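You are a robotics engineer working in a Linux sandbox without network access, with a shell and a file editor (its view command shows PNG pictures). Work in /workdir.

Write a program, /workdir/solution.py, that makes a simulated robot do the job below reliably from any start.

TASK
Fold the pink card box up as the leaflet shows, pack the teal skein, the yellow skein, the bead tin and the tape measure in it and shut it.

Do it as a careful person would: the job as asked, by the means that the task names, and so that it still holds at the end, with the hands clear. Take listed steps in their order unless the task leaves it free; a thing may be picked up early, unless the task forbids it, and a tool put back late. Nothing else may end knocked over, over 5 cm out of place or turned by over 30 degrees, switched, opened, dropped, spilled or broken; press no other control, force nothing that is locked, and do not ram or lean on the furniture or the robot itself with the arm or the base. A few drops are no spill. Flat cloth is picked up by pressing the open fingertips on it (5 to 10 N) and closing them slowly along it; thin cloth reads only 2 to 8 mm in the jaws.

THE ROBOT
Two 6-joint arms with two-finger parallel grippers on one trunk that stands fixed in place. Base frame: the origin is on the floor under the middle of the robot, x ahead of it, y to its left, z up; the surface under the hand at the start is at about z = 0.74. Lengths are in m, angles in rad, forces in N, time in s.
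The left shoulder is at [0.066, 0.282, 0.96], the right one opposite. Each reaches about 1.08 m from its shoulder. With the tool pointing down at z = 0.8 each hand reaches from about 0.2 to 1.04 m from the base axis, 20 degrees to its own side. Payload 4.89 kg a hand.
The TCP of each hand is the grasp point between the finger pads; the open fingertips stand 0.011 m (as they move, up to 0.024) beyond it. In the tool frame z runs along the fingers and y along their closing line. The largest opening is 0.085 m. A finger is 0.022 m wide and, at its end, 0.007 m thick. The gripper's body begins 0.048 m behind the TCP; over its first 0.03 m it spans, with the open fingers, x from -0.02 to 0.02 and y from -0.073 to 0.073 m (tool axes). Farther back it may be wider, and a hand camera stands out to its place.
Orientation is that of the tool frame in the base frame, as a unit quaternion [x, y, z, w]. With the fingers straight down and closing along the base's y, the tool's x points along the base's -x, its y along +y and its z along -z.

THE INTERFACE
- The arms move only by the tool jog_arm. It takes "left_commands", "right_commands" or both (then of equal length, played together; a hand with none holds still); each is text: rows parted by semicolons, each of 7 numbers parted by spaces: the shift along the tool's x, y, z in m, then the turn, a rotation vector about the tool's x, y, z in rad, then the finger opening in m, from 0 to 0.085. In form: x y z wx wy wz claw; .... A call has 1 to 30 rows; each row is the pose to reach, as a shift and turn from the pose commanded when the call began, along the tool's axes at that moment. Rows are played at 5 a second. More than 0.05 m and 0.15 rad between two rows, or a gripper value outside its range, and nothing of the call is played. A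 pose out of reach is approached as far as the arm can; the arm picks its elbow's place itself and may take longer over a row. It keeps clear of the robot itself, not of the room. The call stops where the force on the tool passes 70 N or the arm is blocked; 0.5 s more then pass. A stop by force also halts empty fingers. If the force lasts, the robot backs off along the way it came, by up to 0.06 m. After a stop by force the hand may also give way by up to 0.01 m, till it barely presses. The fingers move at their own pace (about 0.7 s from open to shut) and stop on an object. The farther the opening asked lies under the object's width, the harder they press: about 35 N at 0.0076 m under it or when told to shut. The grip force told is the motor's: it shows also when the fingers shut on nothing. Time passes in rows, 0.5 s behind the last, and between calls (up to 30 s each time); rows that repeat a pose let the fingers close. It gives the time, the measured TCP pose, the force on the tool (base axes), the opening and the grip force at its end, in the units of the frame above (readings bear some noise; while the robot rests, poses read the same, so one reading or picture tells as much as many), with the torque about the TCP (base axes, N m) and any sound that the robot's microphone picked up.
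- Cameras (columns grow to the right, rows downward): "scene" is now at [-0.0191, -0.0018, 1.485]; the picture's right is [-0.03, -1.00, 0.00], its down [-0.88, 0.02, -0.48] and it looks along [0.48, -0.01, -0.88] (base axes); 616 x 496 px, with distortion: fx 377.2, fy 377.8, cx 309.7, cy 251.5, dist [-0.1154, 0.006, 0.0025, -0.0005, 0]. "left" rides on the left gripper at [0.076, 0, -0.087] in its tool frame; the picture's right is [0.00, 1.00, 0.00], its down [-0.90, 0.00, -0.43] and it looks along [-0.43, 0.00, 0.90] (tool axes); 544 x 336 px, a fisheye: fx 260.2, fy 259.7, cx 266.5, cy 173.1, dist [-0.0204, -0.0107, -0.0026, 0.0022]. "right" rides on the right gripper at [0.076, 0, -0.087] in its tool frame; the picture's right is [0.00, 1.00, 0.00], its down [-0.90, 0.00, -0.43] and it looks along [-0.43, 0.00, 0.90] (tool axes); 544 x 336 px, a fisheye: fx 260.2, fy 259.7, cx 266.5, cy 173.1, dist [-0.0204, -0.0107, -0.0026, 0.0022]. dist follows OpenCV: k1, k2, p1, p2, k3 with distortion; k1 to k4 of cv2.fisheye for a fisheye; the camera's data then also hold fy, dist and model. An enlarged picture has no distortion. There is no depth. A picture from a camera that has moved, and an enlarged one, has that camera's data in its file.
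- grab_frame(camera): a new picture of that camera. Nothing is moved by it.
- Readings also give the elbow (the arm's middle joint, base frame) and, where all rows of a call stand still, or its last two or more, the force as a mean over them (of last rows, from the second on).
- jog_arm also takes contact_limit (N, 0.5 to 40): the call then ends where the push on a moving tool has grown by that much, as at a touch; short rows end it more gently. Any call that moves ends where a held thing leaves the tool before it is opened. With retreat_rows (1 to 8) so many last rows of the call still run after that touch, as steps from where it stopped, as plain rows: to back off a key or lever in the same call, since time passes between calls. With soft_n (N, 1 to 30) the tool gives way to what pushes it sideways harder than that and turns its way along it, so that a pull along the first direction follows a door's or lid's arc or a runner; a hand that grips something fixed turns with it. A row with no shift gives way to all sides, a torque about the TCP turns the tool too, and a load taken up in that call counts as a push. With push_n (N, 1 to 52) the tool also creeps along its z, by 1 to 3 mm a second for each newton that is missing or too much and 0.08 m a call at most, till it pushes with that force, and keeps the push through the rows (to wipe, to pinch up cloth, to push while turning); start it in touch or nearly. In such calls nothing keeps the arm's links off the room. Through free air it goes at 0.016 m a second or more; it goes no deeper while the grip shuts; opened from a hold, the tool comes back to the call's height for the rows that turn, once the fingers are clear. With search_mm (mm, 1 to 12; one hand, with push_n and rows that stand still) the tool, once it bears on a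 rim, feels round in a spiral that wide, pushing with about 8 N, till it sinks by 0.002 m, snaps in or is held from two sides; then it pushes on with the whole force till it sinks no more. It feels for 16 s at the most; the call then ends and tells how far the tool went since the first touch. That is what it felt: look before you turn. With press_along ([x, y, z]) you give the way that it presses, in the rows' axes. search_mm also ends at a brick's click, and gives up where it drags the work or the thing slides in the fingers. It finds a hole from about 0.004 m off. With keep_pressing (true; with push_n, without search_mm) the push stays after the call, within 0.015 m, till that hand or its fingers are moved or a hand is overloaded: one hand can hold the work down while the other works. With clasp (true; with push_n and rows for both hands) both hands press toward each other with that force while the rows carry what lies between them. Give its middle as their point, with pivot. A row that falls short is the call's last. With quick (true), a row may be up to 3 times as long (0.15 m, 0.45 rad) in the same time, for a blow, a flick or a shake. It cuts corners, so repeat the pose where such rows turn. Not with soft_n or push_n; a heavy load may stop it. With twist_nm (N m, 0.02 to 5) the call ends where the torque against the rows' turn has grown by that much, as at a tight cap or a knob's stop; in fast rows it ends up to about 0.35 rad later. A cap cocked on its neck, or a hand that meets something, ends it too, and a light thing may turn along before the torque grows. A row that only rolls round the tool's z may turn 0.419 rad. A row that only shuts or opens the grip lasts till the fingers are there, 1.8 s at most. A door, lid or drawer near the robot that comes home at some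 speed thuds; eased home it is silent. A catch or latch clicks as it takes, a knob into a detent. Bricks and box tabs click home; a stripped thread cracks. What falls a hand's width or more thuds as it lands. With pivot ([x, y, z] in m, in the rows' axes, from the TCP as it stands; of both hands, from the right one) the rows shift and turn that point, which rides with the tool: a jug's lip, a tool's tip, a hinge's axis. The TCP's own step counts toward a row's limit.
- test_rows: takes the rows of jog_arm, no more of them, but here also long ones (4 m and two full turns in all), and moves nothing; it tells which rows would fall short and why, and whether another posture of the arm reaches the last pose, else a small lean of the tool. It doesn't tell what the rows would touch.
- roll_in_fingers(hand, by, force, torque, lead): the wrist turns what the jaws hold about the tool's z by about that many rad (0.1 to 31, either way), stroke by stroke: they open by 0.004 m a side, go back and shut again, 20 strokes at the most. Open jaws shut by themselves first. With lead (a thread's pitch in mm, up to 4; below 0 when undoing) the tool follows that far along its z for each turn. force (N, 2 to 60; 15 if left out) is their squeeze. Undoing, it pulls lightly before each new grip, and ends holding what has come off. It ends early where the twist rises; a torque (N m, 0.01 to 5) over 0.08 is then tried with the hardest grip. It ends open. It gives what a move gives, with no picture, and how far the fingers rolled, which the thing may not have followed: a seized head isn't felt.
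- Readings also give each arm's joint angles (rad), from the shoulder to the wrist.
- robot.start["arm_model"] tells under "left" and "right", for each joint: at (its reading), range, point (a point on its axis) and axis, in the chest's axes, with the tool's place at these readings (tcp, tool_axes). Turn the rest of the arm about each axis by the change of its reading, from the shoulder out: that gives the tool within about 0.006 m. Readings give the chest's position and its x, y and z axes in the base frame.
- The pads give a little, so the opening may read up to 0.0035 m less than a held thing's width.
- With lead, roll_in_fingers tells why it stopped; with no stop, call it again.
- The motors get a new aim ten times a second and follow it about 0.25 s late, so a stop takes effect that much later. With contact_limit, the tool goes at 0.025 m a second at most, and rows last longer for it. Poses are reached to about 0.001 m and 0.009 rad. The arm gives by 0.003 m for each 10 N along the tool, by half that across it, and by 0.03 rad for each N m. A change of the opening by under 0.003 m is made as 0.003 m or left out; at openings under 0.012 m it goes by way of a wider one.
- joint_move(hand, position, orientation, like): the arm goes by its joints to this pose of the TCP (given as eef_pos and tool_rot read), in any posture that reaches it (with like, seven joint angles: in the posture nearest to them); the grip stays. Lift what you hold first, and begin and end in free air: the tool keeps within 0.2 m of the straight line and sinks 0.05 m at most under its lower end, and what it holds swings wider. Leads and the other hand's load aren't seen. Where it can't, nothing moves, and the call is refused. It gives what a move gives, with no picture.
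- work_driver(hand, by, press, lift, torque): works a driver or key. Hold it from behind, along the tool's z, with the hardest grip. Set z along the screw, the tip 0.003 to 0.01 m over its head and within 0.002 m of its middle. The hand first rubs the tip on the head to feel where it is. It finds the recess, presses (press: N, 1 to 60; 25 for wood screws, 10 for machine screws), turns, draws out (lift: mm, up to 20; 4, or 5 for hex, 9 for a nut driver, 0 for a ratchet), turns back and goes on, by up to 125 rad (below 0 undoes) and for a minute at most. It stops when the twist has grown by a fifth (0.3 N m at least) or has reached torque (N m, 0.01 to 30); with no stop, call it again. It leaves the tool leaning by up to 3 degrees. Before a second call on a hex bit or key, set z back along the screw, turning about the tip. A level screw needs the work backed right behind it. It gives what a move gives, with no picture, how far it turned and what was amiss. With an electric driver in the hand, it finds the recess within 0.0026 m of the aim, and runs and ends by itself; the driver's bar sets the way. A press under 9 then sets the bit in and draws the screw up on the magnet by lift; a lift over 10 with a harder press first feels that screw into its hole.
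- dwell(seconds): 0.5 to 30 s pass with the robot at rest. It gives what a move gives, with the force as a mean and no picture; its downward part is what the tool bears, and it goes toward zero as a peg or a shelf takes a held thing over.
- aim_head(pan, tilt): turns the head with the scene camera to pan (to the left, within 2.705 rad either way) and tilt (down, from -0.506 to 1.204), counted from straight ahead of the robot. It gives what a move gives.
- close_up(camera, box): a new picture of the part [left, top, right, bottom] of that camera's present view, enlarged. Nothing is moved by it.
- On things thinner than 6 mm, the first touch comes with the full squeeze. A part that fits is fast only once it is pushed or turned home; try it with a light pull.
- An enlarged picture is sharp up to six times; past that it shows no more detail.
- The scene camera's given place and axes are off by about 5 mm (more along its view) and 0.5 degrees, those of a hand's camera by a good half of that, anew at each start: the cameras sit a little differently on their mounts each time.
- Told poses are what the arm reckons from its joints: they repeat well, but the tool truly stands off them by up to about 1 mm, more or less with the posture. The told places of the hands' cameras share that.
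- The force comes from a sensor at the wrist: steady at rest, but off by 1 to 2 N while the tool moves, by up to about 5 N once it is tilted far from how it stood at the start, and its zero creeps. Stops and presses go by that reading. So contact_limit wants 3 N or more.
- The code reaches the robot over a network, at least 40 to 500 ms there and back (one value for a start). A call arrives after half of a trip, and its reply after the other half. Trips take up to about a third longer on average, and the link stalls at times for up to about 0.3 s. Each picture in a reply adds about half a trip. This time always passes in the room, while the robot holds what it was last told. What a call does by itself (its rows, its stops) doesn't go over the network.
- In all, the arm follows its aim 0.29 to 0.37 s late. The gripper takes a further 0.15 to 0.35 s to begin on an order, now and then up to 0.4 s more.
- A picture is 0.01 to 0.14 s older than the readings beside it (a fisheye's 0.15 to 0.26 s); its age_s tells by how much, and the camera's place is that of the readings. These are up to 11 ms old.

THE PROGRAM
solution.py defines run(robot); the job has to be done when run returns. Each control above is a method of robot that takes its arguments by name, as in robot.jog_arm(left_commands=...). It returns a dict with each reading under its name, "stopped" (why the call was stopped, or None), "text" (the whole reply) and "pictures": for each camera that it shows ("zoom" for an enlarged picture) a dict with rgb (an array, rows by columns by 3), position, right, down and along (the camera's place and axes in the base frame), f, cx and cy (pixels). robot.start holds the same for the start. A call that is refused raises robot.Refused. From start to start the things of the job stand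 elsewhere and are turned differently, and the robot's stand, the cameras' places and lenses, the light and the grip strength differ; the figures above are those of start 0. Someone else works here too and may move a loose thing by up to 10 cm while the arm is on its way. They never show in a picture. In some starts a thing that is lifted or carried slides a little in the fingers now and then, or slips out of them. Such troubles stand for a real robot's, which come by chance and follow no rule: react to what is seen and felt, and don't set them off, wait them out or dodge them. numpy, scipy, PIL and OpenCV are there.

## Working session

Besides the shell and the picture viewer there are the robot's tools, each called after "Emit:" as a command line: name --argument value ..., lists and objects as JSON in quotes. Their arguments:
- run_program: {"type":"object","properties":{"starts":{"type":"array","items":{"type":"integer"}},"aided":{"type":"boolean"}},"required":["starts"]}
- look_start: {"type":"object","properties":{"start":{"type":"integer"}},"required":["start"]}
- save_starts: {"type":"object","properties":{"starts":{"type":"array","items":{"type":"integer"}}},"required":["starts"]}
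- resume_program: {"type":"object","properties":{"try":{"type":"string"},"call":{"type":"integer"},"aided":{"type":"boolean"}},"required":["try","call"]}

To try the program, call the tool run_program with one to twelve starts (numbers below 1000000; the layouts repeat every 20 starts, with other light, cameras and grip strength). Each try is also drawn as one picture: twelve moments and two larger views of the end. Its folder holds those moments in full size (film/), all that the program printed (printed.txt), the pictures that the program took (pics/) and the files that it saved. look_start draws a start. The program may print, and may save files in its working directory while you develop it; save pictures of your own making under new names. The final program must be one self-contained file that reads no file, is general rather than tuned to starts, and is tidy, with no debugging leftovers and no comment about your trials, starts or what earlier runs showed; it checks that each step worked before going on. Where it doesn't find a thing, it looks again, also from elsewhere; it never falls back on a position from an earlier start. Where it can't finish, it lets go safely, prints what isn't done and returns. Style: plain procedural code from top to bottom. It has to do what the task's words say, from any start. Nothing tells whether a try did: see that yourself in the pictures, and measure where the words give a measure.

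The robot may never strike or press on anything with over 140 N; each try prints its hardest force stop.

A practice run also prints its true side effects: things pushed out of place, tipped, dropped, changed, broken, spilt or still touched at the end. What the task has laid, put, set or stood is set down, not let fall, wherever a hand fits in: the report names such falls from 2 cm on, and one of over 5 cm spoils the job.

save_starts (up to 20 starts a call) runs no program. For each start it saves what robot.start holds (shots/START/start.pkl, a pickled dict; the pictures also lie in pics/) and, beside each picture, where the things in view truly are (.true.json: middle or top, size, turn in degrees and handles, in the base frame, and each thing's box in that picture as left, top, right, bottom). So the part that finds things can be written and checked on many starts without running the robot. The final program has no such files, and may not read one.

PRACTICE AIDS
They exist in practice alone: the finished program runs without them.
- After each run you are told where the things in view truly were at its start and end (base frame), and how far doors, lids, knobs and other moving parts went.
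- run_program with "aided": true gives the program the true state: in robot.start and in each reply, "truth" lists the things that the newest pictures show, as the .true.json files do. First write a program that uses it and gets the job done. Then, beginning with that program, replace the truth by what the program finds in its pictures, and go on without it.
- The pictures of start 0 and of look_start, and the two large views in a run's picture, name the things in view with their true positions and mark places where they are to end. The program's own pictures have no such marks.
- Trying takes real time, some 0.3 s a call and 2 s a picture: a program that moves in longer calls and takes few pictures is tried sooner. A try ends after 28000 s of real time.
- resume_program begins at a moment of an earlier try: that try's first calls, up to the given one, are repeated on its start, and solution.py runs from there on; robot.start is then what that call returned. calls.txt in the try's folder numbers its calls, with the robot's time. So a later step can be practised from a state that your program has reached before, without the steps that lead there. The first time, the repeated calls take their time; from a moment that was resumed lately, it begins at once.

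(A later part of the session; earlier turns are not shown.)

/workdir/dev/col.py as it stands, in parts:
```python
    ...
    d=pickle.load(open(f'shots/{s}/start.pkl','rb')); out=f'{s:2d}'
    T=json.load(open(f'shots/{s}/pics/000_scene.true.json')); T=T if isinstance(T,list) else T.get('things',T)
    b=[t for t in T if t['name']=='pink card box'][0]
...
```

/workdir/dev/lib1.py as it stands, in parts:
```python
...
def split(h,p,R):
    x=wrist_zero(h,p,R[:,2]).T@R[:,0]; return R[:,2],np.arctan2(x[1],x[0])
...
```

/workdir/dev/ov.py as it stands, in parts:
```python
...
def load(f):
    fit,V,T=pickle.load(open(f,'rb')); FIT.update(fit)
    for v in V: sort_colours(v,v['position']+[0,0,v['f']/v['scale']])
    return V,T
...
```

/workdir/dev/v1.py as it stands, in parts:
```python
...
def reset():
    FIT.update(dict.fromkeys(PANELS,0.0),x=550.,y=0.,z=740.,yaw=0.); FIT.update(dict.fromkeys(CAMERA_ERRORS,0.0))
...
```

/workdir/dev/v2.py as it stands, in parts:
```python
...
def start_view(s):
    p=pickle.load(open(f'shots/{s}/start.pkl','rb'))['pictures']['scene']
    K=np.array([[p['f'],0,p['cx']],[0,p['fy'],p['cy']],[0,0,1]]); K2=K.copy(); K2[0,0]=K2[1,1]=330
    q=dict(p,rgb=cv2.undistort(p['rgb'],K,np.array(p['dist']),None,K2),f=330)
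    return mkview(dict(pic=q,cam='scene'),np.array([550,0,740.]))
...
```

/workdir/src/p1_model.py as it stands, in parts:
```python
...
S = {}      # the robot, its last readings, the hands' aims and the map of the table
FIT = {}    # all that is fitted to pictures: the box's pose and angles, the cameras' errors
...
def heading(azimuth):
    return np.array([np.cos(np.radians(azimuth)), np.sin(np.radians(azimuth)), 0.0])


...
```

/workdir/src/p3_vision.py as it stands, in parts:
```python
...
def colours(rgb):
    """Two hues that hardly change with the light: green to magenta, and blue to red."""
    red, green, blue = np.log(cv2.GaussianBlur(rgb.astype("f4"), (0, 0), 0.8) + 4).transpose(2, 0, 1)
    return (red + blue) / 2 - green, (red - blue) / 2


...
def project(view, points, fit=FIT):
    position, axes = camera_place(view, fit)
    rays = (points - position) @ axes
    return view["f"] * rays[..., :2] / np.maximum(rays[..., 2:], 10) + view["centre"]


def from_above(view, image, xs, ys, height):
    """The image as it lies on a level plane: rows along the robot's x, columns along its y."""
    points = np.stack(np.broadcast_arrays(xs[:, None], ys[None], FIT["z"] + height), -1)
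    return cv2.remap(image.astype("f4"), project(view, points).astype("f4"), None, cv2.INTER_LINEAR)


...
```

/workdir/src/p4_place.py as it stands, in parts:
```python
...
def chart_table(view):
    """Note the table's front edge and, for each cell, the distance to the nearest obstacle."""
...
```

```bash
cd /workdir; for s in 3 5 16; do echo == $s; grep -B3 -A2 "lock_front" runs/040_start$s/trace.txt | cut -c1-200; done; ls runs/040_start15 runs/040_start15/pics | head -120
```

```text
== 3
159 approach:610 l(0.1 -82.8 56.3) F(-1.8 -0.4 -0.4) w85 | r(0.2 33.4 13.4) F(0.8 0.6 1.2) w0  
160 hold_down:699 l(0.1 -83.3 56.5) F(0.2 0.2 0.0) w85 | r(0.1 33.4 7.3) F(3.2 -7.5 34.4) w0  
161 hold_down:702 l(0.1 -83.2 56.5) F(-0.1 0.1 -0.3) w85 | r(0.1 33.4 7.2) F(0.8 -1.0 32.1) w0  
162 lock_front_wall:849 l(0.5 -33.7 68.2) F(0.1 -3.6 1.3) w85 | r(0.1 33.5 7.2) F(0.6 -0.9 32.2) w0  
163 lock_front_wall:852 l(0.9 -42.9 45.3) F(1.2 -0.6 3.0) w38 | r(0.2 33.5 7.9) F(-0.7 -0.7 2.9) w0 stopped in row 23 (left hand): the held thing left the tool; 
164 lock_front_wall:852 l(0.6 -48.0 29.2) F(2.3 10.6 15.2) w45 | r(0.2 33.6 7.2) F(1.1 -1.7 34.8) w0  
165 lock_front_wall:855 l(-0.1 -52.9 21.3) F(1.9 -0.4 2.7) w42 | r(1.3 30.4 84.0) F(-0.1 -0.1 -1.5) w0  
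166 lock_front_wall:855 l(-0.1 -52.8 20.7) F(1.9 -0.4 0.7) w42 | r(58.6 -56.3 66.5) F(2.1 2.7 -3.5) w0  
167 lock_front_wall:856 l(-0.5 -53.0 19.9) F(0.8 -0.4 1.2) w42 | r(57.4 -55.1 53.2) F(1.1 2.0 15.9) w0  
168 lock_front_wall:857 l(-0.1 -53.1 19.6) F(2.5 -1.4 1.0) w42 | r(57.7 -55.1 52.7) F(2.1 2.4 13.7) w0  
169 lock_front_wall:858 l(0.1 -52.3 20.8) F(2.1 0.4 0.5) w40 | r(58.0 -56.4 59.9) F(1.8 2.0 -4.3) w0  
170 lock_front_wall:859 l(-0.3 -58.0 12.8) F(1.7 -0.4 0.5) w21 | r(58.0 -55.9 60.2) F(1.7 3.2 -3.1) w0  
171 lock_front_wall:860 l(-1.4 -59.2 10.7) F(0.4 -4.4 -0.4) w13 | r(58.6 -53.3 55.0) F(4.2 8.1 21.6) w0  
172 lock_front_wall:861 l(-1.3 -58.2 11.1) F(-0.4 -1.0 0.5) w11 | r(58.1 -51.4 50.5) F(1.0 10.3 43.1) w0  ['heard: click, click']
173 lock_front_wall:862 l(-1.2 -58.2 11.2) F(-0.5 -1.1 0.3) w11 | r(58.2 -51.4 50.5) F(1.0 9.8 43.6) w0  
174 lock_front_wall:863 l(-0.6 -57.7 14.0) F(1.4 0.5 -0.4) w30 | r(54.4 -52.3 49.6) F(-9.3 6.7 40.3) w0  
175 rise:316 l(0.1 -57.7 75.0) F(2.2 0.4 0.5) w30 | r(57.8 -56.2 76.1) F(1.6 2.4 -4.4) w0  
178 look (421.8 -26.5 -94.9) err(-0.2 -0.5 0.1) front 90/89 top 90/93 inner 90/86 ls 90/91 lfe 90/90 lbe 82/81 rs 90/91 rfe 90/90 rbe 80/80
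== 5
161 approach:610 l(0.0 -82.9 55.9) F(-0.2 1.3 0.4) w85 | r(-0.1 33.3 13.5) F(-0.2 0.4 -0.2) w0  
162 hold_down:699 l(-0.2 -83.5 56.0) F(0.1 0.1 0.1) w85 | r(-0.1 33.2 7.4) F(4.2 -7.9 32.2) w0  
163 hold_down:702 l(-0.2 -83.4 56.0) F(0.1 -0.1 0.1) w85 | r(-0.1 33.3 7.2) F(0.7 -0.9 33.1) w0  
164 lock_front_wall:849 l(-0.1 -34.2 67.9) F(0.0 -3.5 0.4) w85 | r(-0.1 33.3 7.2) F(0.6 -0.7 32.7) w0  
165 lock_front_wall:852 l(0.2 -46.2 32.8) F(0.0 -0.1 0.5) w31 | r(-0.2 33.2 8.3) F(-0.2 -0.5 3.7) w0 stopped in row 30 (left hand): the held thing left the tool; 
166 lock_front_wall:852 l(0.8 -50.8 23.5) F(0.6 4.1 6.4) w22 | r(-0.0 33.3 7.3) F(-1.8 -1.2 35.3) w0  
167 lock_front_wall:855 l(0.5 -51.9 22.7) F(0.6 1.4 5.5) w21 | r(1.6 30.0 83.8) F(0.4 -0.6 -0.1) w0  
168 lock_front_wall:855 l(0.6 -52.2 22.3) F(0.6 0.4 5.9) w20 | r(58.4 -56.8 66.1) F(1.8 -1.3 2.3) w0  
169 lock_front_wall:856 l(0.4 -53.2 19.8) F(0.5 -0.8 0.4) w19 | r(58.3 -54.9 59.4) F(2.8 -2.8 7.1) w0 stopped in row 7 (left hand): the held thing left the tool;  
170 lock_front_wall:856 l(0.5 -53.7 19.7) F(0.4 -1.1 -0.8) w19 | r(58.2 -52.6 56.0) F(4.4 1.8 32.9) w0  
171 lock_front_wall:857 l(0.5 -53.8 19.6) F(0.4 -1.0 -0.6) w19 | r(58.1 -52.7 56.0) F(4.3 1.6 33.0) w0  
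172 lock_front_wall:858 l(0.5 -53.6 19.7) F(0.4 -1.4 0.3) w20 | r(58.1 -54.7 59.0) F(1.9 -0.0 4.7) w0  
173 lock_front_wall:859 l(-0.5 -56.0 13.5) F(0.1 0.3 0.0) w14 | r(58.2 -55.2 59.3) F(2.1 -1.7 3.5) w0 stopped in row 6 (left hand): the held thing left the tool;  
174 lock_front_wall:859 l(-0.4 -58.4 13.3) F(0.6 -0.8 -0.7) w9 | r(58.3 -56.2 59.5) F(2.0 -1.3 1.9) w0  
175 lock_front_wall:860 l(-0.4 -58.3 13.2) F(0.5 1.4 -0.4) w10 | r(58.3 -54.9 57.7) F(2.4 -3.3 31.2) w0  ['heard: click, click']
176 lock_front_wall:861 l(-0.5 -58.3 12.9) F(0.4 2.1 -0.5) w10 | r(58.5 -54.5 56.2) F(4.6 -4.6 53.3) w0  
177 lock_front_wall:862 l(-0.6 -58.5 13.0) F(-2.5 1.9 -0.5) w10 | r(58.6 -54.5 55.9) F(5.1 -4.5 52.4) w0  
178 lock_front_wall:863 l(0.6 -58.9 15.2) F(0.1 -0.8 -0.7) w30 | r(58.5 -54.3 56.0) F(4.6 -4.1 52.4) w0  
179 rise:316 l(-0.2 -58.5 76.1) F(0.6 -0.2 -1.1) w30 | r(58.2 -56.4 76.1) F(2.0 -0.9 2.0) w0  
182 look (495.0 -2.8 -93.1) err(0.0 -1.8 -1.1) front 90/89 top 90/93 inner 90/86 ls 90/90 lfe 90/90 lbe 77/79 rs 90/90 rfe 90/90 rbe 80/82
== 16
158 approach:610 l(0.1 -82.5 56.1) F(-1.2 3.0 -0.6) w85 | r(-0.1 32.8 13.8) F(0.3 0.0 0.1) w0  
159 hold_down:699 l(0.0 -83.0 56.3) F(0.0 -0.4 0.2) w85 | r(0.2 32.9 7.0) F(2.1 -6.8 31.8) w0  
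160 hold_down:702 l(-0.0 -82.9 56.2) F(0.0 0.0 0.3) w85 | r(0.2 32.9 6.9) F(0.5 -0.3 33.7) w0  
161 lock_front_wall:849 l(-0.1 -34.0 67.4) F(-0.8 -4.0 -0.5) w85 | r(0.1 32.9 6.9) F(0.6 -0.4 33.2) w0  
162 lock_front_wall:852 l(1.3 -49.1 31.1) F(2.1 -2.6 13.3) w28 | r(0.1 33.0 6.9) F(0.4 -0.1 32.7) w0  
163 lock_front_wall:852 l(0.9 -53.2 25.2) F(2.0 -3.3 13.2) w20 | r(0.1 33.0 6.9) F(0.5 0.2 32.8) w0  
164 lock_front_wall:855 l(0.2 -53.9 20.0) F(1.1 -3.7 0.7) w26 | r(0.3 30.2 85.2) F(-0.5 0.1 -0.8) w0 stopped in row 4 (left hand): the held thing left the tool;  
165 lock_front_wall:855 l(0.2 -54.2 19.6) F(1.3 -3.1 0.3) w21 | r(0.3 30.2 85.2) F(-0.6 -0.0 -1.1) w0  
166 lock_front_wall:855 l(0.3 -53.4 19.6) F(1.4 -2.9 0.3) w20 | r(57.5 -57.0 68.1) F(-3.8 -1.0 0.3) w0  
167 lock_front_wall:856 l(0.2 -53.7 19.9) F(2.1 -2.8 0.6) w18 | r(57.8 -53.6 58.2) F(-3.1 -2.1 6.0) w0 stopped in row 8 (left hand): the held thing left the tool;  
168 lock_front_wall:856 l(0.1 -54.0 19.0) F(1.3 -4.5 1.0) w18 | r(57.6 -53.9 55.9) F(-3.4 -1.9 33.6) w0  
169 lock_front_wall:857 l(0.1 -54.0 19.0) F(1.1 -4.5 0.9) w18 | r(57.6 -53.9 55.9) F(-3.3 -1.8 33.1) w0  
170 lock_front_wall:858 l(0.1 -53.9 19.0) F(1.4 -3.3 0.3) w19 | r(58.0 -55.6 59.0) F(-3.5 0.4 2.4) w0  
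171 lock_front_wall:859 l(-0.3 -57.1 13.4) F(1.3 -2.7 0.5) w14 | r(58.1 -56.4 59.5) F(-2.9 -1.5 2.3) w0 stopped in row 5 (left hand): the held thing left the tool;  
172 lock_front_wall:859 l(-0.3 -58.4 14.4) F(1.4 -3.0 0.1) w10 | r(58.3 -55.9 59.8) F(-2.9 -0.8 0.7) w0  
173 lock_front_wall:860 l(-0.1 -58.5 13.7) F(0.5 -3.1 0.0) w10 | r(57.9 -53.7 55.8) F(-3.3 -0.8 31.9) w0  ['heard: click, click']
174 lock_front_wall:861 l(-0.0 -58.4 13.8) F(0.8 -2.3 0.1) w10 | r(57.9 -53.2 53.8) F(-3.0 -1.6 51.9) w0  
175 lock_front_wall:862 l(-0.0 -58.4 13.8) F(0.7 -2.4 0.1) w10 | r(57.9 -53.1 53.7) F(-3.0 -1.0 52.3) w0  
176 lock_front_wall:863 l(-0.1 -58.4 15.5) F(1.5 -3.3 0.0) w30 | r(57.9 -52.9 53.7) F(-3.1 -0.8 51.8) w0  
177 rise:316 l(-0.3 -58.8 76.8) F(1.4 -3.2 0.1) w30 | r(57.8 -56.4 75.6) F(-3.8 -1.0 -0.6) w0  
180 look (419.7 -30.9 -93.3) err(0.7 -0.9 -1.3) front 90/89 top 90/93 inner 90/86 ls 90/90 lfe 90/90 lbe 78/79 rs 90/90 rfe 90/90 rbe 79/81
runs/040_start15:
calls.txt
film
film.png
look021.pkl
look025.pkl
look039.pkl
look044.pkl
look051.pkl
look055.pkl
look070.pkl
look074.pkl
look090.pkl
look094.pkl
look110.pkl
look114.pkl
look129.pkl
look142.pkl
look149.pkl
look154.pkl
look168.pkl
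look172.pkl
look192.pkl
look202.pkl
look212.pkl
look221.pkl
pics
printed.txt
solution.py
state00.pkl
state01.pkl
state02.pkl
state03.pkl
state04.pkl
state05.pkl
state06.pkl
state07.pkl
trace.txt

runs/040_start15/pics:
000_left.json
000_left.png
000_right.json
000_right.png
000_scene.json
000_scene.png
002_zoom.json
002_zoom.png
009_zoom.json
009_zoom.png
012_zoom.json
012_zoom.png
015_zoom.json
015_zoom.png
019_zoom.json
019_zoom.png
021_zoom.json
021_zoom.png
024_zoom.json
024_zoom.png
026_zoom.json
026_zoom.png
028_zoom.json
028_zoom.png
032_zoom.json
032_zoom.png
033_zoom.json
033_zoom.png
034_zoom.json
034_zoom.png
051_zoom.json
051_zoom.png
052_zoom.json
052_zoom.png
053_zoom.json
053_zoom.png
056_zoom.json
056_zoom.png
059_zoom.json
059_zoom.png
060_zoom.json
060_zoom.png
068_zoom.json
068_zoom.png
069_zoom.json
069_zoom.png
072_zoom.json
072_zoom.png
073_zoom.json
073_zoom.png
074_zoom.json
074_zoom.png
090_zoom.json
090_zoom.png
091_zoom.json
091_zoom.png
092_zoom.json
092_zoom.png
095_zoom.json
095_zoom.png
096_zoom.json
096_zoom.png
097_zoom.json
097_zoom.png
114_zoom.json
114_zoom.png
115_zoom.json
115_zoom.png
116_zoom.json
116_zoom.png
119_zoom.json
119_zoom.png
120_zoom.json
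120_zoom.png
121_zoom.json
121_zoom.png
137_zoom.json
137_zoom.png
138_zoom.json
138_zoom.png
```

```bash
cd /workdir; cat > dev/v7.py <<'E'
import pickle,cv2,numpy as np,sys
rows=[]
for s in (3,5,16):
    fit,out=pickle.load(open(f'runs/040_start{s}/items.pkl','rb'))
    ims=[cv2.resize(v['rgb'],(300,int(300*v['rgb'].shape[0]/v['rgb'].shape[1]))) for n,v in out if n=='all' or v['camera']!='scene']
    print([(v['camera'],v['rgb'].shape,round(v['scale'],2)) for n,v in out][:3]); print([ (n['name'],n['centre'],n['yaw'],n.get('size')) for n,v in out[1::2]])
    H=max(i.shape[0] for i in ims); rows.append(np.hstack([np.pad(i,((0,H-i.shape[0]),(0,0),(0,0))) for i in ims]))
cv2.imwrite('dev/m0.png',np.vstack(rows)[...,::-1])
E
python3 dev/v7.py
```

```text
[('scene', (500, 616, 3), np.float64(0.28)), ('scene', (500, 616, 3), np.float64(1.63)), ('left', (544, 544, 3), np.float64(1.07))]
[('skein', [0.362, 0.21, 0.757], 55.0, [0.086, 0.03, 0.023]), ('skein', [0.3, 0.261, 0.757], 46.0, [0.086, 0.03, 0.023]), ('bead tin', [0.412, -0.267, 0.756], 92.0, [0.042, 0.042, 0.02]), ('tape measure', [0.494, -0.272, 0.754], 114.0, [0.053, 0.047, 0.017])]
[('scene', (500, 616, 3), np.float64(0.32)), ('scene', (500, 616, 3), np.float64(1.47)), ('left', (544, 544, 3), np.float64(1.07))]
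[('skein', [0.569, 0.364, 0.757], -165.0, [0.086, 0.03, 0.023]), ('skein', [0.584, 0.285, 0.757], -174.0, [0.086, 0.03, 0.023]), ('bead tin', [0.425, -0.298, 0.756], 159.0, [0.042, 0.042, 0.02]), ('tape measure', [0.463, -0.225, 0.754], -179.0, [0.053, 0.047, 0.017])]
[('scene', (500, 616, 3), np.float64(0.35)), ('scene', (500, 616, 3), np.float64(1.51)), ('left', (544, 544, 3), np.float64(1.08))]
[('skein', [0.416, 0.299, 0.757], 171.0, [0.086, 0.03, 0.023]), ('skein', [0.397, 0.221, 0.757], 162.0, [0.086, 0.03, 0.023]), ('bead tin', [0.481, -0.402, 0.756], -61.0, [0.042, 0.042, 0.02]), ('tape measure', [0.405, -0.433, 0.754], -39.0, [0.053, 0.047, 0.017])]
```

View /workdir/dev/m0.png

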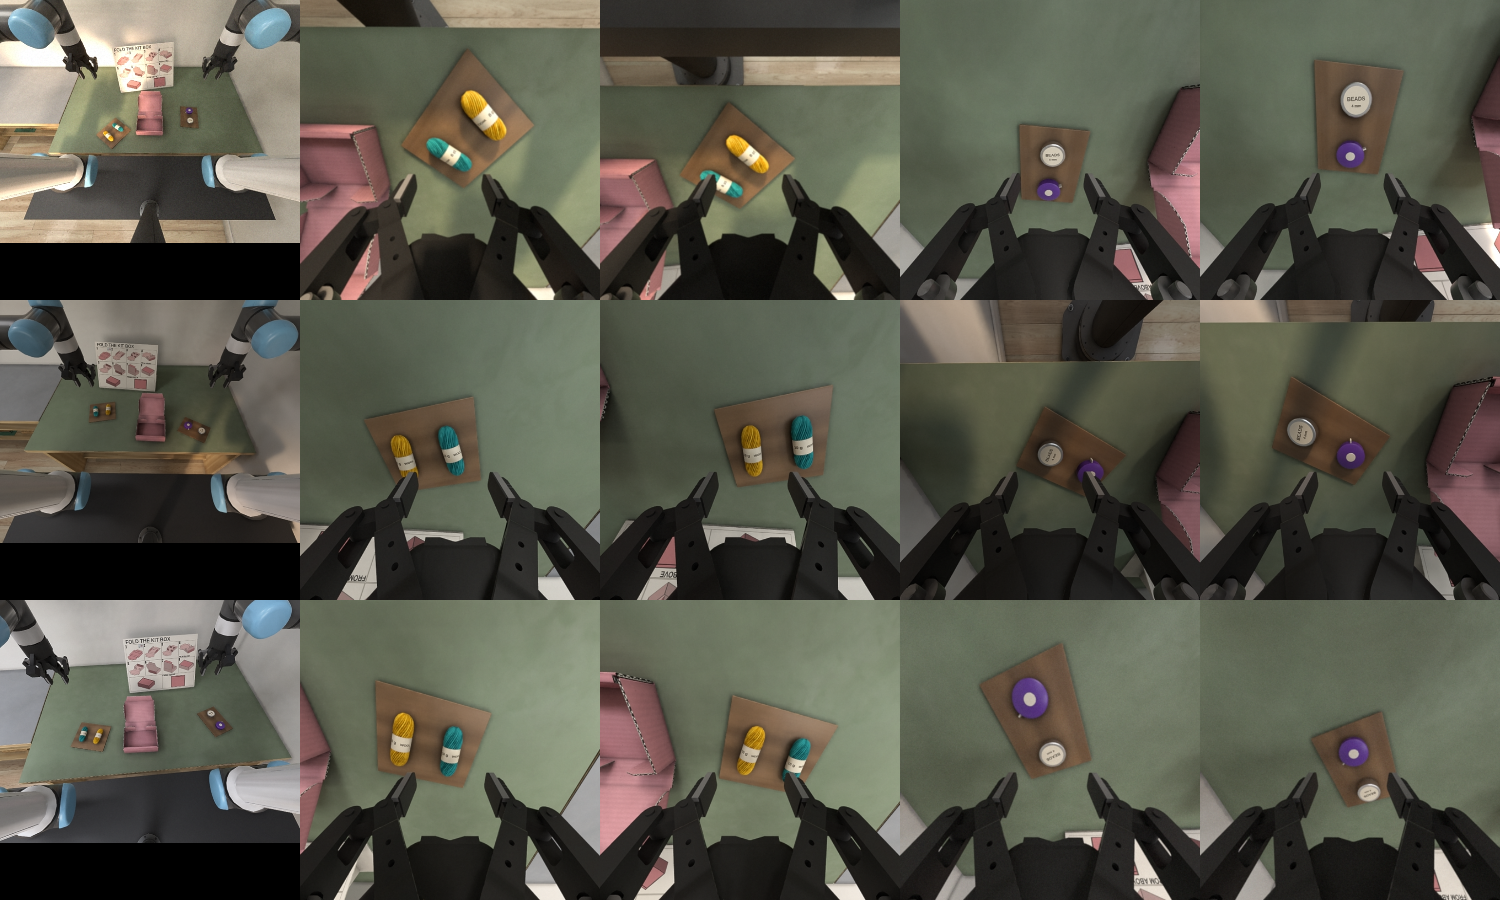

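```bash
cd /workdir; for s in 3 16; do echo == $s; grep -B4 -A12 "raise_back" runs/040_start$s/trace.txt | cut -c1-240 | sed 's/front 90.*rbe [0-9]*\/[0-9]*//' | head -32; done; python3 - <<'E'
import pickle,glob
for s in (3,5,16):
    for f in sorted(glob.glob(f'/workdir/runs/040_start{s}/look*.pkl'))[-6:]:
        fit,v,T=pickle.load(open(f,'rb')); print(s,f[-7:-4],[(k,T[k]['now']) for k in('left lid wing','right lid wing','lid flap','back wall','lid','wall top','inner wall')])
E
```

```text
== 3
248 look (375.8 0.7 -90.7) err(-1.2 -0.3 0.3)  rw 92/93
249 approach:610 l(-33.9 -15.1 12.2) F(0.6 0.3 -0.2) w0 | r(76.0 181.6 20.5) F(-1.1 -0.6 1.5) w36  
250 hold_down:699 l(-33.2 -15.1 6.5) F(0.1 -2.6 14.5) w0 | r(76.0 181.5 20.5) F(0.1 -0.4 0.3) w36  
251 hold_down:702 l(-33.2 -15.0 6.5) F(0.3 0.0 14.0) w0 | r(75.9 181.5 20.4) F(0.1 -0.1 0.3) w36  
252 raise_back_wall:895 l(-33.2 -15.0 6.5) F(-0.0 0.2 14.0) w0 | r(76.7 181.8 20.5) F(0.9 1.4 -0.2) w3  
253 raise_back_wall:896 l(-33.0 -15.5 6.5) F(-0.3 -1.8 15.3) w0 | r(77.0 58.7 123.3) F(7.5 6.9 -5.7) w3  
254 raise_back_wall:896 l(-32.8 -16.5 6.9) F(-1.2 -4.4 16.6) w0 | r(78.5 53.5 123.1) F(11.5 9.2 -4.9) w3  
255 raise_back_wall:898 l(-33.9 -16.7 6.6) F(-3.3 -4.6 17.3) w0 | r(78.1 52.6 122.8) F(10.1 7.8 -5.8) w3  
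256 raise_back_wall:899 l(-34.6 -15.3 6.3) F(-4.1 -1.5 15.8) w0 | r(76.3 109.2 112.2) F(3.9 1.1 -3.6) w3  
257 raise_back_wall:900 l(-34.5 -15.3 6.3) F(-3.9 -1.7 15.9) w0 | r(75.9 109.5 112.4) F(3.1 1.6 -3.3) w35  
258 raise_back_wall:902 l(-34.5 -15.3 6.3) F(-4.3 -1.6 16.5) w0 | r(73.7 80.9 153.7) F(3.2 1.8 -4.2) w35  
259 rise:316 l(-33.4 -16.3 172.4) F(0.0 -0.7 -0.6) w0 | r(73.3 81.2 172.6) F(3.0 2.0 -4.0) w35  
262 look (375.5 2.3 -90.7) err(-0.5 0.3 0.3)  rw 92/92
262     (375.5 2.3 -90.7) err(-0.5 0.3 0.3) back 36/35
263 let_go:939 l(-43.4 -15.6 199.9) F(0.0 -0.7 0.0) w12 | r(74.2 63.7 199.3) F(2.5 1.9 -4.1) w47  
264 park:321 l(-289.1 91.0 319.8) F(0.0 -0.2 -0.8) w50 | r(291.1 97.3 320.6) F(1.3 0.0 -1.7) w50  
266 run:1028 l(-289.1 91.0 319.8) F(0.0 -0.2 -0.8) w50 | r(291.1 97.3 320.6) F(1.3 0.0 -1.7) w50  
268 run:1032 l(-207.1 -16.8 87.5) F(-0.6 0.1 0.0) w75 | r(291.1 97.3 320.6) F(1.5 -0.1 -1.4) w50  
270 park:321 l(-207.1 -17.2 166.6) F(-0.4 -0.1 -1.0) w75 | r(291.0 97.2 320.6) F(1.5 -0.3 -2.0) w50  
271 park:321 l(-288.5 91.1 320.1) F(-0.2 -0.1 -0.9) w50 | r(291.1 97.2 320.5) F(1.5 -0.1 -1.7) w50  
273 run:1032 l(-259.4 -78.4 86.7) F(-0.3 -0.1 -0.2) w76 | r(291.1 97.3 320.6) F(1.1 0.1 -2.5) w50  
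275 park:321 l(-260.1 -79.5 167.4) F(0.3 -0.3 -1.0) w76 | r(291.0 97.2 320.6) F(1.3 -0.1 -1.9) w50  
276 park:321 l(-289.4 90.2 320.9) F(-0.2 -0.1 -0.7) w50 | r(291.1 97.3 320.6) F(1.7 0.1 -2.0) w50  
== 16
250 look (358.5 1.6 -91.9) err(1.5 -0.4 -0.9)  rw 92/92
251 approach:610 l(-33.0 -15.5 11.8) F(1.2 -0.4 -0.1) w0 | r(77.0 181.3 20.5) F(0.7 0.0 0.7) w35  
252 hold_down:699 l(-32.9 -15.3 6.7) F(-1.0 -2.0 17.4) w0 | r(77.0 181.1 20.7) F(-0.0 0.5 0.2) w35  
253 hold_down:702 l(-32.9 -15.3 6.7) F(2.4 -0.1 14.8) w0 | r(77.0 181.1 20.6) F(-0.2 -0.0 0.3) w35  
254 raise_back_wall:895 l(-33.1 -15.2 6.7) F(2.0 -0.1 14.5) w0 | r(75.7 180.5 20.4) F(-2.1 -1.5 -1.1) w3  
255 raise_back_wall:896 l(-33.1 -16.1 6.7) F(-0.3 -1.3 13.1) w0 | r(77.8 57.4 122.6) F(1.9 1.4 0.5) w3  
256 raise_back_wall:896 l(-33.4 -17.1 7.1) F(-0.2 -5.6 14.6) w0 | r(79.2 52.0 123.0) F(4.7 4.7 3.7) w3  
257 raise_back_wall:898 l(-34.1 -17.1 6.8) F(-2.9 -6.0 14.8) w0 | r(79.0 51.5 122.4) F(3.8 2.8 2.0) w3  
258 raise_back_wall:899 l(-34.3 -15.4 6.7) F(-2.7 0.2 12.7) w0 | r(76.5 107.9 111.9) F(-1.9 -3.6 -2.0) w3  
259 raise_back_wall:900 l(-34.3 -15.3 6.7) F(-2.5 0.2 13.0) w0 | r(76.3 108.4 111.6) F(-1.7 -1.3 1.3) w35  
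260 raise_back_wall:902 l(-34.3 -15.3 6.7) F(-2.9 0.2 13.7) w0 | r(75.6 79.9 153.5) F(-1.9 -0.9 0.7) w35  
261 rise:316 l(-34.3 -16.5 171.9) F(-0.1 0.1 -0.3) w0 | r(75.8 79.8 171.8) F(-1.5 -0.8 0.9) w35  
264 look (357.8 3.7 -93.5) err(1.8 0.7 -1.5)  rw 93/91
264     (357.8 3.7 -93.5) err(1.8 0.7 -1.5) back 37/34
265 let_go:939 l(-42.6 -16.3 200.0) F(0.1 0.1 -0.4) w12 | r(75.4 64.6 197.8) F(-1.6 -0.8 1.4) w47  
266 park:321 l(-292.3 95.4 320.2) F(-0.4 0.3 -0.2) w50 | r(286.2 129.4 320.2) F(-1.6 -0.3 -0.2) w50  
268 run:1028 l(-292.3 95.4 320.2) F(-0.4 0.3 -0.2) w50 | r(286.2 129.4 320.2) F(-1.6 -0.3 -0.2) w50  
270 run:1032 l(-298.4 40.3 87.1) F(-0.5 -0.0 0.3) w75 | r(286.2 129.3 320.3) F(-0.9 -0.1 -0.6) w50  
272 park:321 l(-297.9 40.0 168.8) F(-0.5 -0.1 -0.4) w75 | r(286.1 129.2 320.2) F(-0.8 0.3 -0.5) w50  
273 park:321 l(-291.5 93.7 320.3) F(-0.5 -0.1 -0.1) w50 | r(286.2 129.2 320.3) F(-0.9 0.3 -0.5) w50  
275 run:1032 l(-220.7 26.8 86.8) F(-0.2 0.4 0.2) w75 | r(286.2 129.3 320.3) F(-0.8 -0.4 -0.2) w50  
277 park:321 l(-220.6 26.9 168.9) F(-0.5 0.2 -0.3) w75 | r(286.1 129.2 320.2) F(-0.7 -0.1 -0.3) w50  
278 park:321 l(-292.1 95.7 319.8) F(-0.1 0.1 -0.3) w50 | r(286.1 129.2 320.3) F(-1.2 -0.6 -0.2) w50  
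3 212 [('left lid wing', 92.3), ('right lid wing', 0.2), ('lid flap', 0.1), ('back wall', -0.0), ('lid', 0.0), ('wall top', 93.3), ('inner wall', 85.8)]
3 226 [('left lid wing', 92.3), ('right lid wing', 92.8), ('lid flap', 0.1), ('back wall', -0.0), ('lid', 0.0), ('wall top', 93.3), ('inner wall', 85.8)]
3 230 [('left lid wing', 92.3), ('right lid wing', 92.8), ('lid flap', 0.1), ('back wall', -0.0), ('lid', 0.0), ('wall top', 93.3), ('inner wall', 85.8)]
3 244 [('left lid wing', 92.3), ('right lid wing', 92.8), ('lid flap', 56.9), ('back wall', -0.0), ('lid', 0.0), ('wall top', 93.3), ('inner wall', 85.8)]
3 248 [('left lid wing', 92.3), ('right lid wing', 92.8), ('lid flap', 56.9), ('back wall', -0.0), ('lid', 0.0), ('wall top', 93.3), ('inner wall', 85.9)]
3 262 [('left lid wing', 92.3), ('right lid wing', 92.1), ('lid flap', 56.9), ('back wall', 35.2), ('lid', 1.2), ('wall top', 88.3), ('inner wall', 90.8)]
5 216 [('left lid wing', 92.7), ('right lid wing', 0.1), ('lid flap', 0.2), ('back wall', -0.0), ('lid', 0.0), ('wall top', 92.6), ('inner wall', 86.6)]
5 230 [('left lid wing', 92.7), ('right lid wing', 93.2), ('lid flap', 0.2), ('back wall', -0.0), ('lid', 0.0), ('wall top', 92.6), ('inner wall', 86.6)]
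5 234 [('left lid wing', 92.7), ('right lid wing', 93.2), ('lid flap', 0.2), ('back wall', -0.0), ('lid', 0.0), ('wall top', 92.6), ('inner wall', 86.6)]
5 248 [('left lid wing', 92.7), ('right lid wing', 93.2), ('lid flap', 56.7), ('back wall', -0.0), ('lid', 0.0), ('wall top', 92.5), ('inner wall', 86.6)]
5 252 [('left lid wing', 92.7), ('right lid wing', 93.2), ('lid flap', 56.7), ('back wall', -0.0), ('lid', 0.0), ('wall top', 92.5), ('inner wall', 86.6)]
5 266 [('left lid wing', 92.7), ('right lid wing', 91.8), ('lid flap', 56.6), ('back wall', 33.7), ('lid', 0.2), ('wall top', 82.8), ('inner wall', 96.2)]
16 214 [('left lid wing', 93.4), ('right lid wing', 0.1), ('lid flap', 0.2), ('back wall', -0.1), ('lid', 0.1), ('wall top', 93.0), ('inner wall', 86.1)]
16 228 [('left lid wing', 93.4), ('right lid wing', 92.5), ('lid flap', 0.2), ('back wall', -0.1), ('lid', 0.1), ('wall top', 93.0), ('inner wall', 86.1)]
16 232 [('left lid wing', 93.4), ('right lid wing', 92.5), ('lid flap', 0.2), ('back wall', -0.1), ('lid', 0.1), ('wall top', 93.0), ('inner wall', 86.1)]
16 246 [('left lid wing', 93.4), ('right lid wing', 92.5), ('lid flap', 55.4), ('back wall', -0.0), ('lid', 0.0), ('wall top', 93.0), ('inner wall', 86.2)]
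16 250 [('left lid wing', 93.4), ('right lid wing', 92.5), ('lid flap', 55.4), ('back wall', -0.0), ('lid', 0.0), ('wall top', 93.0), ('inner wall', 86.2)]
16 264 [('left lid wing', 93.4), ('right lid wing', 91.3), ('lid flap', 55.4), ('back wall', 33.5), ('lid', 4.1), ('wall top', 81.7), ('inner wall', 97.4)]
```

```bash
cd /workdir; cat dev/v2.py; ls shots | tr '\n' ' '; ls shots/3 shots/3/pics; python3 -c "
import json;d=json.load(open('shots/3/pics/000_scene.true.json'));print(type(d));
for t in (d if isinstance(d,list) else d['things'] if 'things' in d else d.values()):
    if not t['name'].startswith('pink card box '): print(t)"; grep -n "down\|w=" runs/032_start6/printed.txt | head -12
```

```text
import sys,pickle,time,json,glob; sys.path.insert(0,'.')
exec(''.join(open(f).read() for f in sorted(glob.glob('src/p*.py'))))
exec(open('dev/v1.py').read().split("from PIL import Image")[1].split("if __name__")[0]); from PIL import Image
def start_view(s):
    p=pickle.load(open(f'shots/{s}/start.pkl','rb'))['pictures']['scene']
    K=np.array([[p['f'],0,p['cx']],[0,p['fy'],p['cy']],[0,0,1]]); K2=K.copy(); K2[0,0]=K2[1,1]=330
    q=dict(p,rgb=cv2.undistort(p['rgb'],K,np.array(p['dist']),None,K2),f=330)
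    return mkview(dict(pic=q,cam='scene'),np.array([550,0,740.]))
def draw(im,polys,pose,col):
    for o in polys:
        P=np.array(o,float)@turned(UP,pose[2])[:2,:2].T+pose[:2]
        cv2.polylines(im,[np.round(np.c_[(650-P[:,1])/2.5,(1200-P[:,0])/2.5]).astype('i4')],True,col)
if __name__=='__main__':
  ims=[]
  for s in (map(int,sys.argv[1:]) if sys.argv[1:] else range(20)):
    reset(); v=start_view(s); search_box(v); chart_table(v); t=time.time()
    im=from_above(v,v['rgb'],np.arange(1200,50,-2.5),np.arange(650,-650,-2.5),0).astype('u1')
    blk=cv2.resize((S['room']<0)[::-1,::-1].astype('u1'),im.shape[1::-1])>0; im[blk]=im[blk]//2+[0,0,90]
    room=[float(ndimage.map_coordinates(S['room'],((np.array([in_world(np.array([k*170,y,0]))[:2] for y in(-33,0,33)])-[50,-650])/5).T,order=1).min()) for k in(-1,1)]
    out=f"{s} e{S['edge']} ends{S['ends']} pose {np.round([FIT[k] for k in POSE])} sides {np.round(room)}"
    FIT['left side' if room[0]>room[1] else 'right side']=76
    for place,col,fold in (('tray',(255,255,0),{}),('lid',(0,255,255),{'left side':90,'right side':90,'front':90,'top':90,'inner':90,**{h+e:85 for h in HANDS for e in(' front ear',' back ear')}}),('shut',(255,0,0),{'back':37,'lid':6,'flap':56,'left wing':92,'right wing':92})):
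        FIT.update(fold); S['debug']=None; path=plan_slide(place)
        if path:
            for p in path[::5]: draw(im,[PANELS['base'][3]],p,(255,255,255))
            FIT.update(zip(POSE,path[-1]))
        draw(im,PLACES[place]['table'],np.array([FIT[k] for k in POSE]),col)
        out+=f" | {place} n{len(path)} {np.round(path[-1]) if path else ''} {np.round(S['debug']) if S['debug'] else ''}"
    print(out.replace('. ',' ').replace('.]',']'),round(time.time()-t,1)); cv2.putText(im,str(s),(5,25),0,0.9,(255,0,0),2); ims.append(im)
  sheet(ims,5,390)
0 1 10 11 12 13 14 15 16 17 18 19 2 3 4 5 6 7 8 9 shots/3:
pics
start.pkl

shots/3/pics:
000_left.json
000_left.png
000_left.true.json
000_right.json
000_right.png
000_right.true.json
000_scene.json
000_scene.png
000_scene.true.json
<class 'dict'>
{'name': 'pink card box', 'centre': [0.356, -0.029, 0.741], 'size': [0.163, 0.123, 0.003], 'yaw': -104.0, 'tilt': 0, 'foot_top_z': [0.74, 0.743], 'box': [280, 235, 358, 294]}
{'name': 'skein', 'centre': [0.362, 0.21, 0.757], 'size': [0.086, 0.03, 0.023], 'yaw': 55.0, 'tilt': 0, 'foot_top_z': [0.746, 0.769], 'box': [207, 246, 237, 270]}
{'name': 'skein', 'centre': [0.3, 0.261, 0.757], 'size': [0.086, 0.03, 0.023], 'yaw': 46.0, 'tilt': 0, 'foot_top_z': [0.746, 0.769], 'box': [183, 268, 210, 296]}
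{'name': 'bead tin', 'centre': [0.412, -0.267, 0.756], 'size': [0.042, 0.042, 0.02], 'yaw': 92.0, 'tilt': 0, 'foot_top_z': [0.746, 0.766], 'box': [406, 232, 425, 249]}
{'name': 'tape measure', 'centre': [0.494, -0.272, 0.754], 'size': [0.053, 0.047, 0.017], 'yaw': 114.0, 'tilt': 0, 'foot_top_z': [0.746, 0.763], 'box': [404, 205, 423, 222]}
{'name': 'skein board', 'centre': [0.331, 0.236, 0.743], 'size': [0.15, 0.17, 0.006], 'yaw': 50.0, 'tilt': 0, 'foot_top_z': [0.74, 0.746], 'box': [164, 232, 258, 318]}
{'name': 'notions board', 'centre': [0.453, -0.271, 0.743], 'size': [0.12, 0.17, 0.006], 'yaw': 84.0, 'tilt': 0, 'foot_top_z': [0.74, 0.746], 'box': [390, 201, 439, 261]}
{'name': 'box leaflet', 'centre': [0.805, 0.038, 0.873], 'size': [0.42, 0.193, 0.265], 'yaw': -80.0, 'tilt': 0, 'foot_top_z': [0.74, 1.005], 'box': [206, 38, 372, 166]}
8:31 down r(-0.1 -16.0 12.5) F(-0.8 -0.1 -1.1) w47 
9:39 down r(-0.1 31.8 10.2) F(-0.6 -0.3 -0.8) w42 
10:47 down l(49.2 8.3 10.3) F(-1.5 -1.0 1.7) w30 
11:55 down l(-48.6 5.6 11.2) F(0.5 -1.5 3.0) w30 
```

```bash
cd /workdir; cat > dev/v8.py <<'E'
exec(open('dev/v2.py').read().split("if __name__")[0])
for s in range(20):
    reset(); v=start_view(s); chart_table(v); d=json.load(open(f'shots/{s}/pics/000_scene.true.json')); T=[x for x in d.values() if isinstance(x,list)][0]
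    m,w=colours(v['rgb']); b=v['rgb'].max(2); out=f"{s} ends{S['ends']}"
    for t in T:
        if t['name'] in('skein','bead tin','tape measure','notions board'):
            c=1000*np.array(t['centre']); o=heading(t['yaw'])*{'skein':27,'bead tin':0,'tape measure':14,'notions board':0}[t['name']]
            if t['name']=='notions board': o=heading(t['yaw']+90)*0
            u=np.round(project(v,c+o+[0,0,500*t['size'][2]])).astype(int)
            out+=f" | {t['name'][:4]}"+(f"({c[0]:.0f},{c[1]:.0f})" if 'board' not in t['name'] else '')+f" {m[u[1],u[0]]:.2f} {w[u[1],u[0]]:.2f} {b[u[1],u[0]]}"
    print(out.replace('0.','.'))
E
python3 dev/v8.py; python3 - <<'E'
import pickle,numpy as np
m=pickle.load(open('/workdir/shots/3/start.pkl','rb'))['arm_model']['right']
print(m)
E
```

```text
{'at': [0.01606, 0.44262, 0.0, 1.4303, 1.87326, 1.57045, 0.01571], 'range': [[-2.96706, 2.96706], [-1.65806, 1.95477], [0.0, 0.0], [0.03491, 2.86234], [-1.15192, 4.76475], [-2.96706, 2.96706], [-3.05433, 3.05433]], 'point': [[0.06, -0.42, 0.0], [0.0578, -0.282, 0.0], [0.0578, -0.282, 0.0], [0.2419, -0.4101, 0.384], [0.6161, -0.4041, 0.2674], [0.6141, -0.2771, 0.2674], [0.7141, -0.2755, 0.1675]], 'axis': [[0.0, 0.0, 1.0], [-0.016, 0.9999, 0.0], [0.0, 0.0, 0.0], [-0.016, 0.9999, 0.0], [0.016, -0.9999, 0.0], [-0.9999, -0.016, -0.0004], [0.0004, 0.0003, -1.0]], 'slides': [False, False, False, False, False, False, False], 'tcp': [0.7142, -0.2755, 0.0254], 'tool_axes': [[-1.0, -0.0002, -0.0004], [-0.0002, 1.0, 0.0003], [0.0004, 0.0003, -1.0]]}Traceback (most recent call last):
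  File "/workdir/dev/v8.py", line 1, in <module>
    exec(open('dev/v2.py').read().split("if __name__")[0])
    ~~~~^^^^^^^^^^^^^^^^^^^^^^^^^^^^^^^^^^^^^^^^^^^^^^^^^^
  File "<string>", line 3
    exec(open('dev/v1.py').read().split("from PIL import Image")[1].split("
                                                                          ^
SyntaxError: unterminated string literal (detected at line 3)
```

```bash
cd /workdir; sed -i "1s/.*/exec(open('dev\/v2.py').read().rsplit('if __name__',1)[0])/" dev/v8.py; python3 dev/v8.py
```

```text
0 ends[-610  650] | skei(390,311) -.57 -.56 101 | skei(334,254) -.71 1.03 153 | bead(411,-368) -.03 .10 139 | tape(405,-285) .24 .07 58 | noti -.04 .29 63
1 ends[-590  650] | skei(352,456) -.54 -.60 114 | skei(363,377) -.58 .86 160 | bead(383,-306) -.02 .05 151 | tape(346,-232) .50 -.18 90 | noti .03 .19 58
2 ends[-650  630] | skei(733,285) -.40 -.41 72 | skei(654,275) -.46 .73 157 | bead(735,-301) -.01 .03 155 | tape(655,-323) .37 -.13 105 | noti .27 .01 71
3 ends[-650  630] | skei(362,210) -.26 -.14 159 | skei(300,261) -.39 .65 231 | bead(412,-267) -.04 .12 202 | tape(494,-272) .55 -.12 121 | noti -.04 .16 114
4 ends[-650  580] | skei(608,145) -.33 -.24 84 | skei(546,196) -.50 .78 159 | bead(470,-449) -.05 .09 140 | tape(510,-377) .60 -.17 100 | noti -.04 .26 68
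5 ends[-575  650] | skei(569,364) -.38 -.34 73 | skei(584,285) -.58 .88 127 | bead(425,-298) -.03 .14 138 | tape(463,-225) .67 -.11 100 | noti -.02 .37 78
6 ends[-595  650] | skei(577,389) -.66 -.60 88 | skei(576,309) -.87 1.23 134 | bead(589,-173) -.03 .11 183 | tape(527,-229) .06 .06 189 | noti -.04 .31 82
7 ends[-635  650] | skei(507,352) -.45 -.43 90 | skei(444,302) -.53 .82 146 | bead(541,-301) -.03 .09 155 | tape(610,-256) .56 -.16 104 | noti -.03 .29 68
8 ends[-650  565] | skei(529,285) -.60 -.62 89 | skei(596,241) -.79 1.09 143 | bead(390,-357) -.04 .08 117 | tape(467,-328) .61 -.21 103 | noti -.04 .26 63
9 ends[-590  650] | skei(379,289) -.56 -.57 92 | skei(344,361) -.63 .93 128 | bead(428,-171) -.02 .07 127 | tape(353,-207) .50 -.17 94 | noti -.00 .25 68
10 ends[-650  610] | skei(803,320) -.02 -.01 75 | skei(734,278) -.41 .65 154 | bead(621,-368) -.04 .07 127 | tape(675,-305) .59 -.20 108 | noti -.02 .25 62
11 ends[-650  580] | skei(598,177) -.38 -.39 80 | skei(522,200) -.36 .58 145 | bead(548,-431) -.03 .06 103 | tape(630,-421) .50 -.15 56 | noti -.03 .21 43
12 ends[-585  650] | skei(462,352) -.41 -.43 88 | skei(383,362) -.53 .81 120 | bead(524,-200) -.03 .07 130 | tape(442,-213) .43 -.11 79 | noti -.01 .23 63
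13 ends[-650  605] | skei(485,245) -.58 -.60 95 | skei(488,165) -.74 1.06 218 | bead(431,-340) -.03 .07 165 | tape(371,-396) .43 -.10 89 | noti -.02 .26 80
14 ends[-585  650] | skei(386,384) -.58 -.53 97 | skei(458,350) -.76 1.11 167 | bead(421,-273) -.03 .15 130 | tape(503,-261) .63 -.13 131 | noti -.03 .33 80
15 ends[-565  650] | skei(580,311) -.20 -.07 91 | skei(656,288) -.15 .49 97 | bead(738,-287) -.02 .15 211 | tape(659,-264) .04 .28 128 | noti -.01 .34 82
16 ends[-650  585] | skei(416,299) -.56 -.57 93 | skei(397,221) -.71 1.01 141 | bead(481,-402) -.02 .06 175 | tape(405,-433) .25 .02 73 | noti .00 .24 73
17 ends[-650  610] | skei(444,257) -.51 -.56 118 | skei(377,299) -.66 .94 166 | bead(474,-345) -.02 .06 111 | tape(395,-318) .60 -.20 101 | noti .01 .22 70
18 ends[-585  650] | skei(441,375) -.55 -.61 122 | skei(508,333) -.58 .84 167 | bead(490,-224) -.02 .03 208 | tape(415,-187) .50 -.17 120 | noti .37 -.07 95
19 ends[-590  650] | skei(389,285) -.38 -.40 124 | skei(309,284) -.35 .61 168 | bead(415,-236) -.02 .05 169 | tape(441,-315) .32 -.09 105 | noti .01 .21 61
```

```bash
cd /workdir; cat > dev/v7.py <<'E'
exec(open('dev/v2.py').read().rsplit('if __name__',1)[0])
rows=[]
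for s in (3,5,16):
    fit,out=pickle.load(open(f'runs/040_start{s}/items.pkl','rb')); FIT.update(fit); ims=[]
    for n,v in out[1:]:
        if v['camera']=='scene' and n['name']=='skein': continue
        c=1000*np.array(n['centre']); g=np.arange(-55,55,0.45)
        im=from_above(v,v['rgb'],c[0]+g,c[1]+g,c[2]-740).astype('u1'); cv2.drawMarker(im,(122,122),(255,0,0),0,9); ims.append(im)
    rows.append(np.hstack(ims))
cv2.imwrite('dev/m0.png',np.vstack(rows)[...,::-1])
E
python3 dev/v7.py
```

```text
(no output)
```

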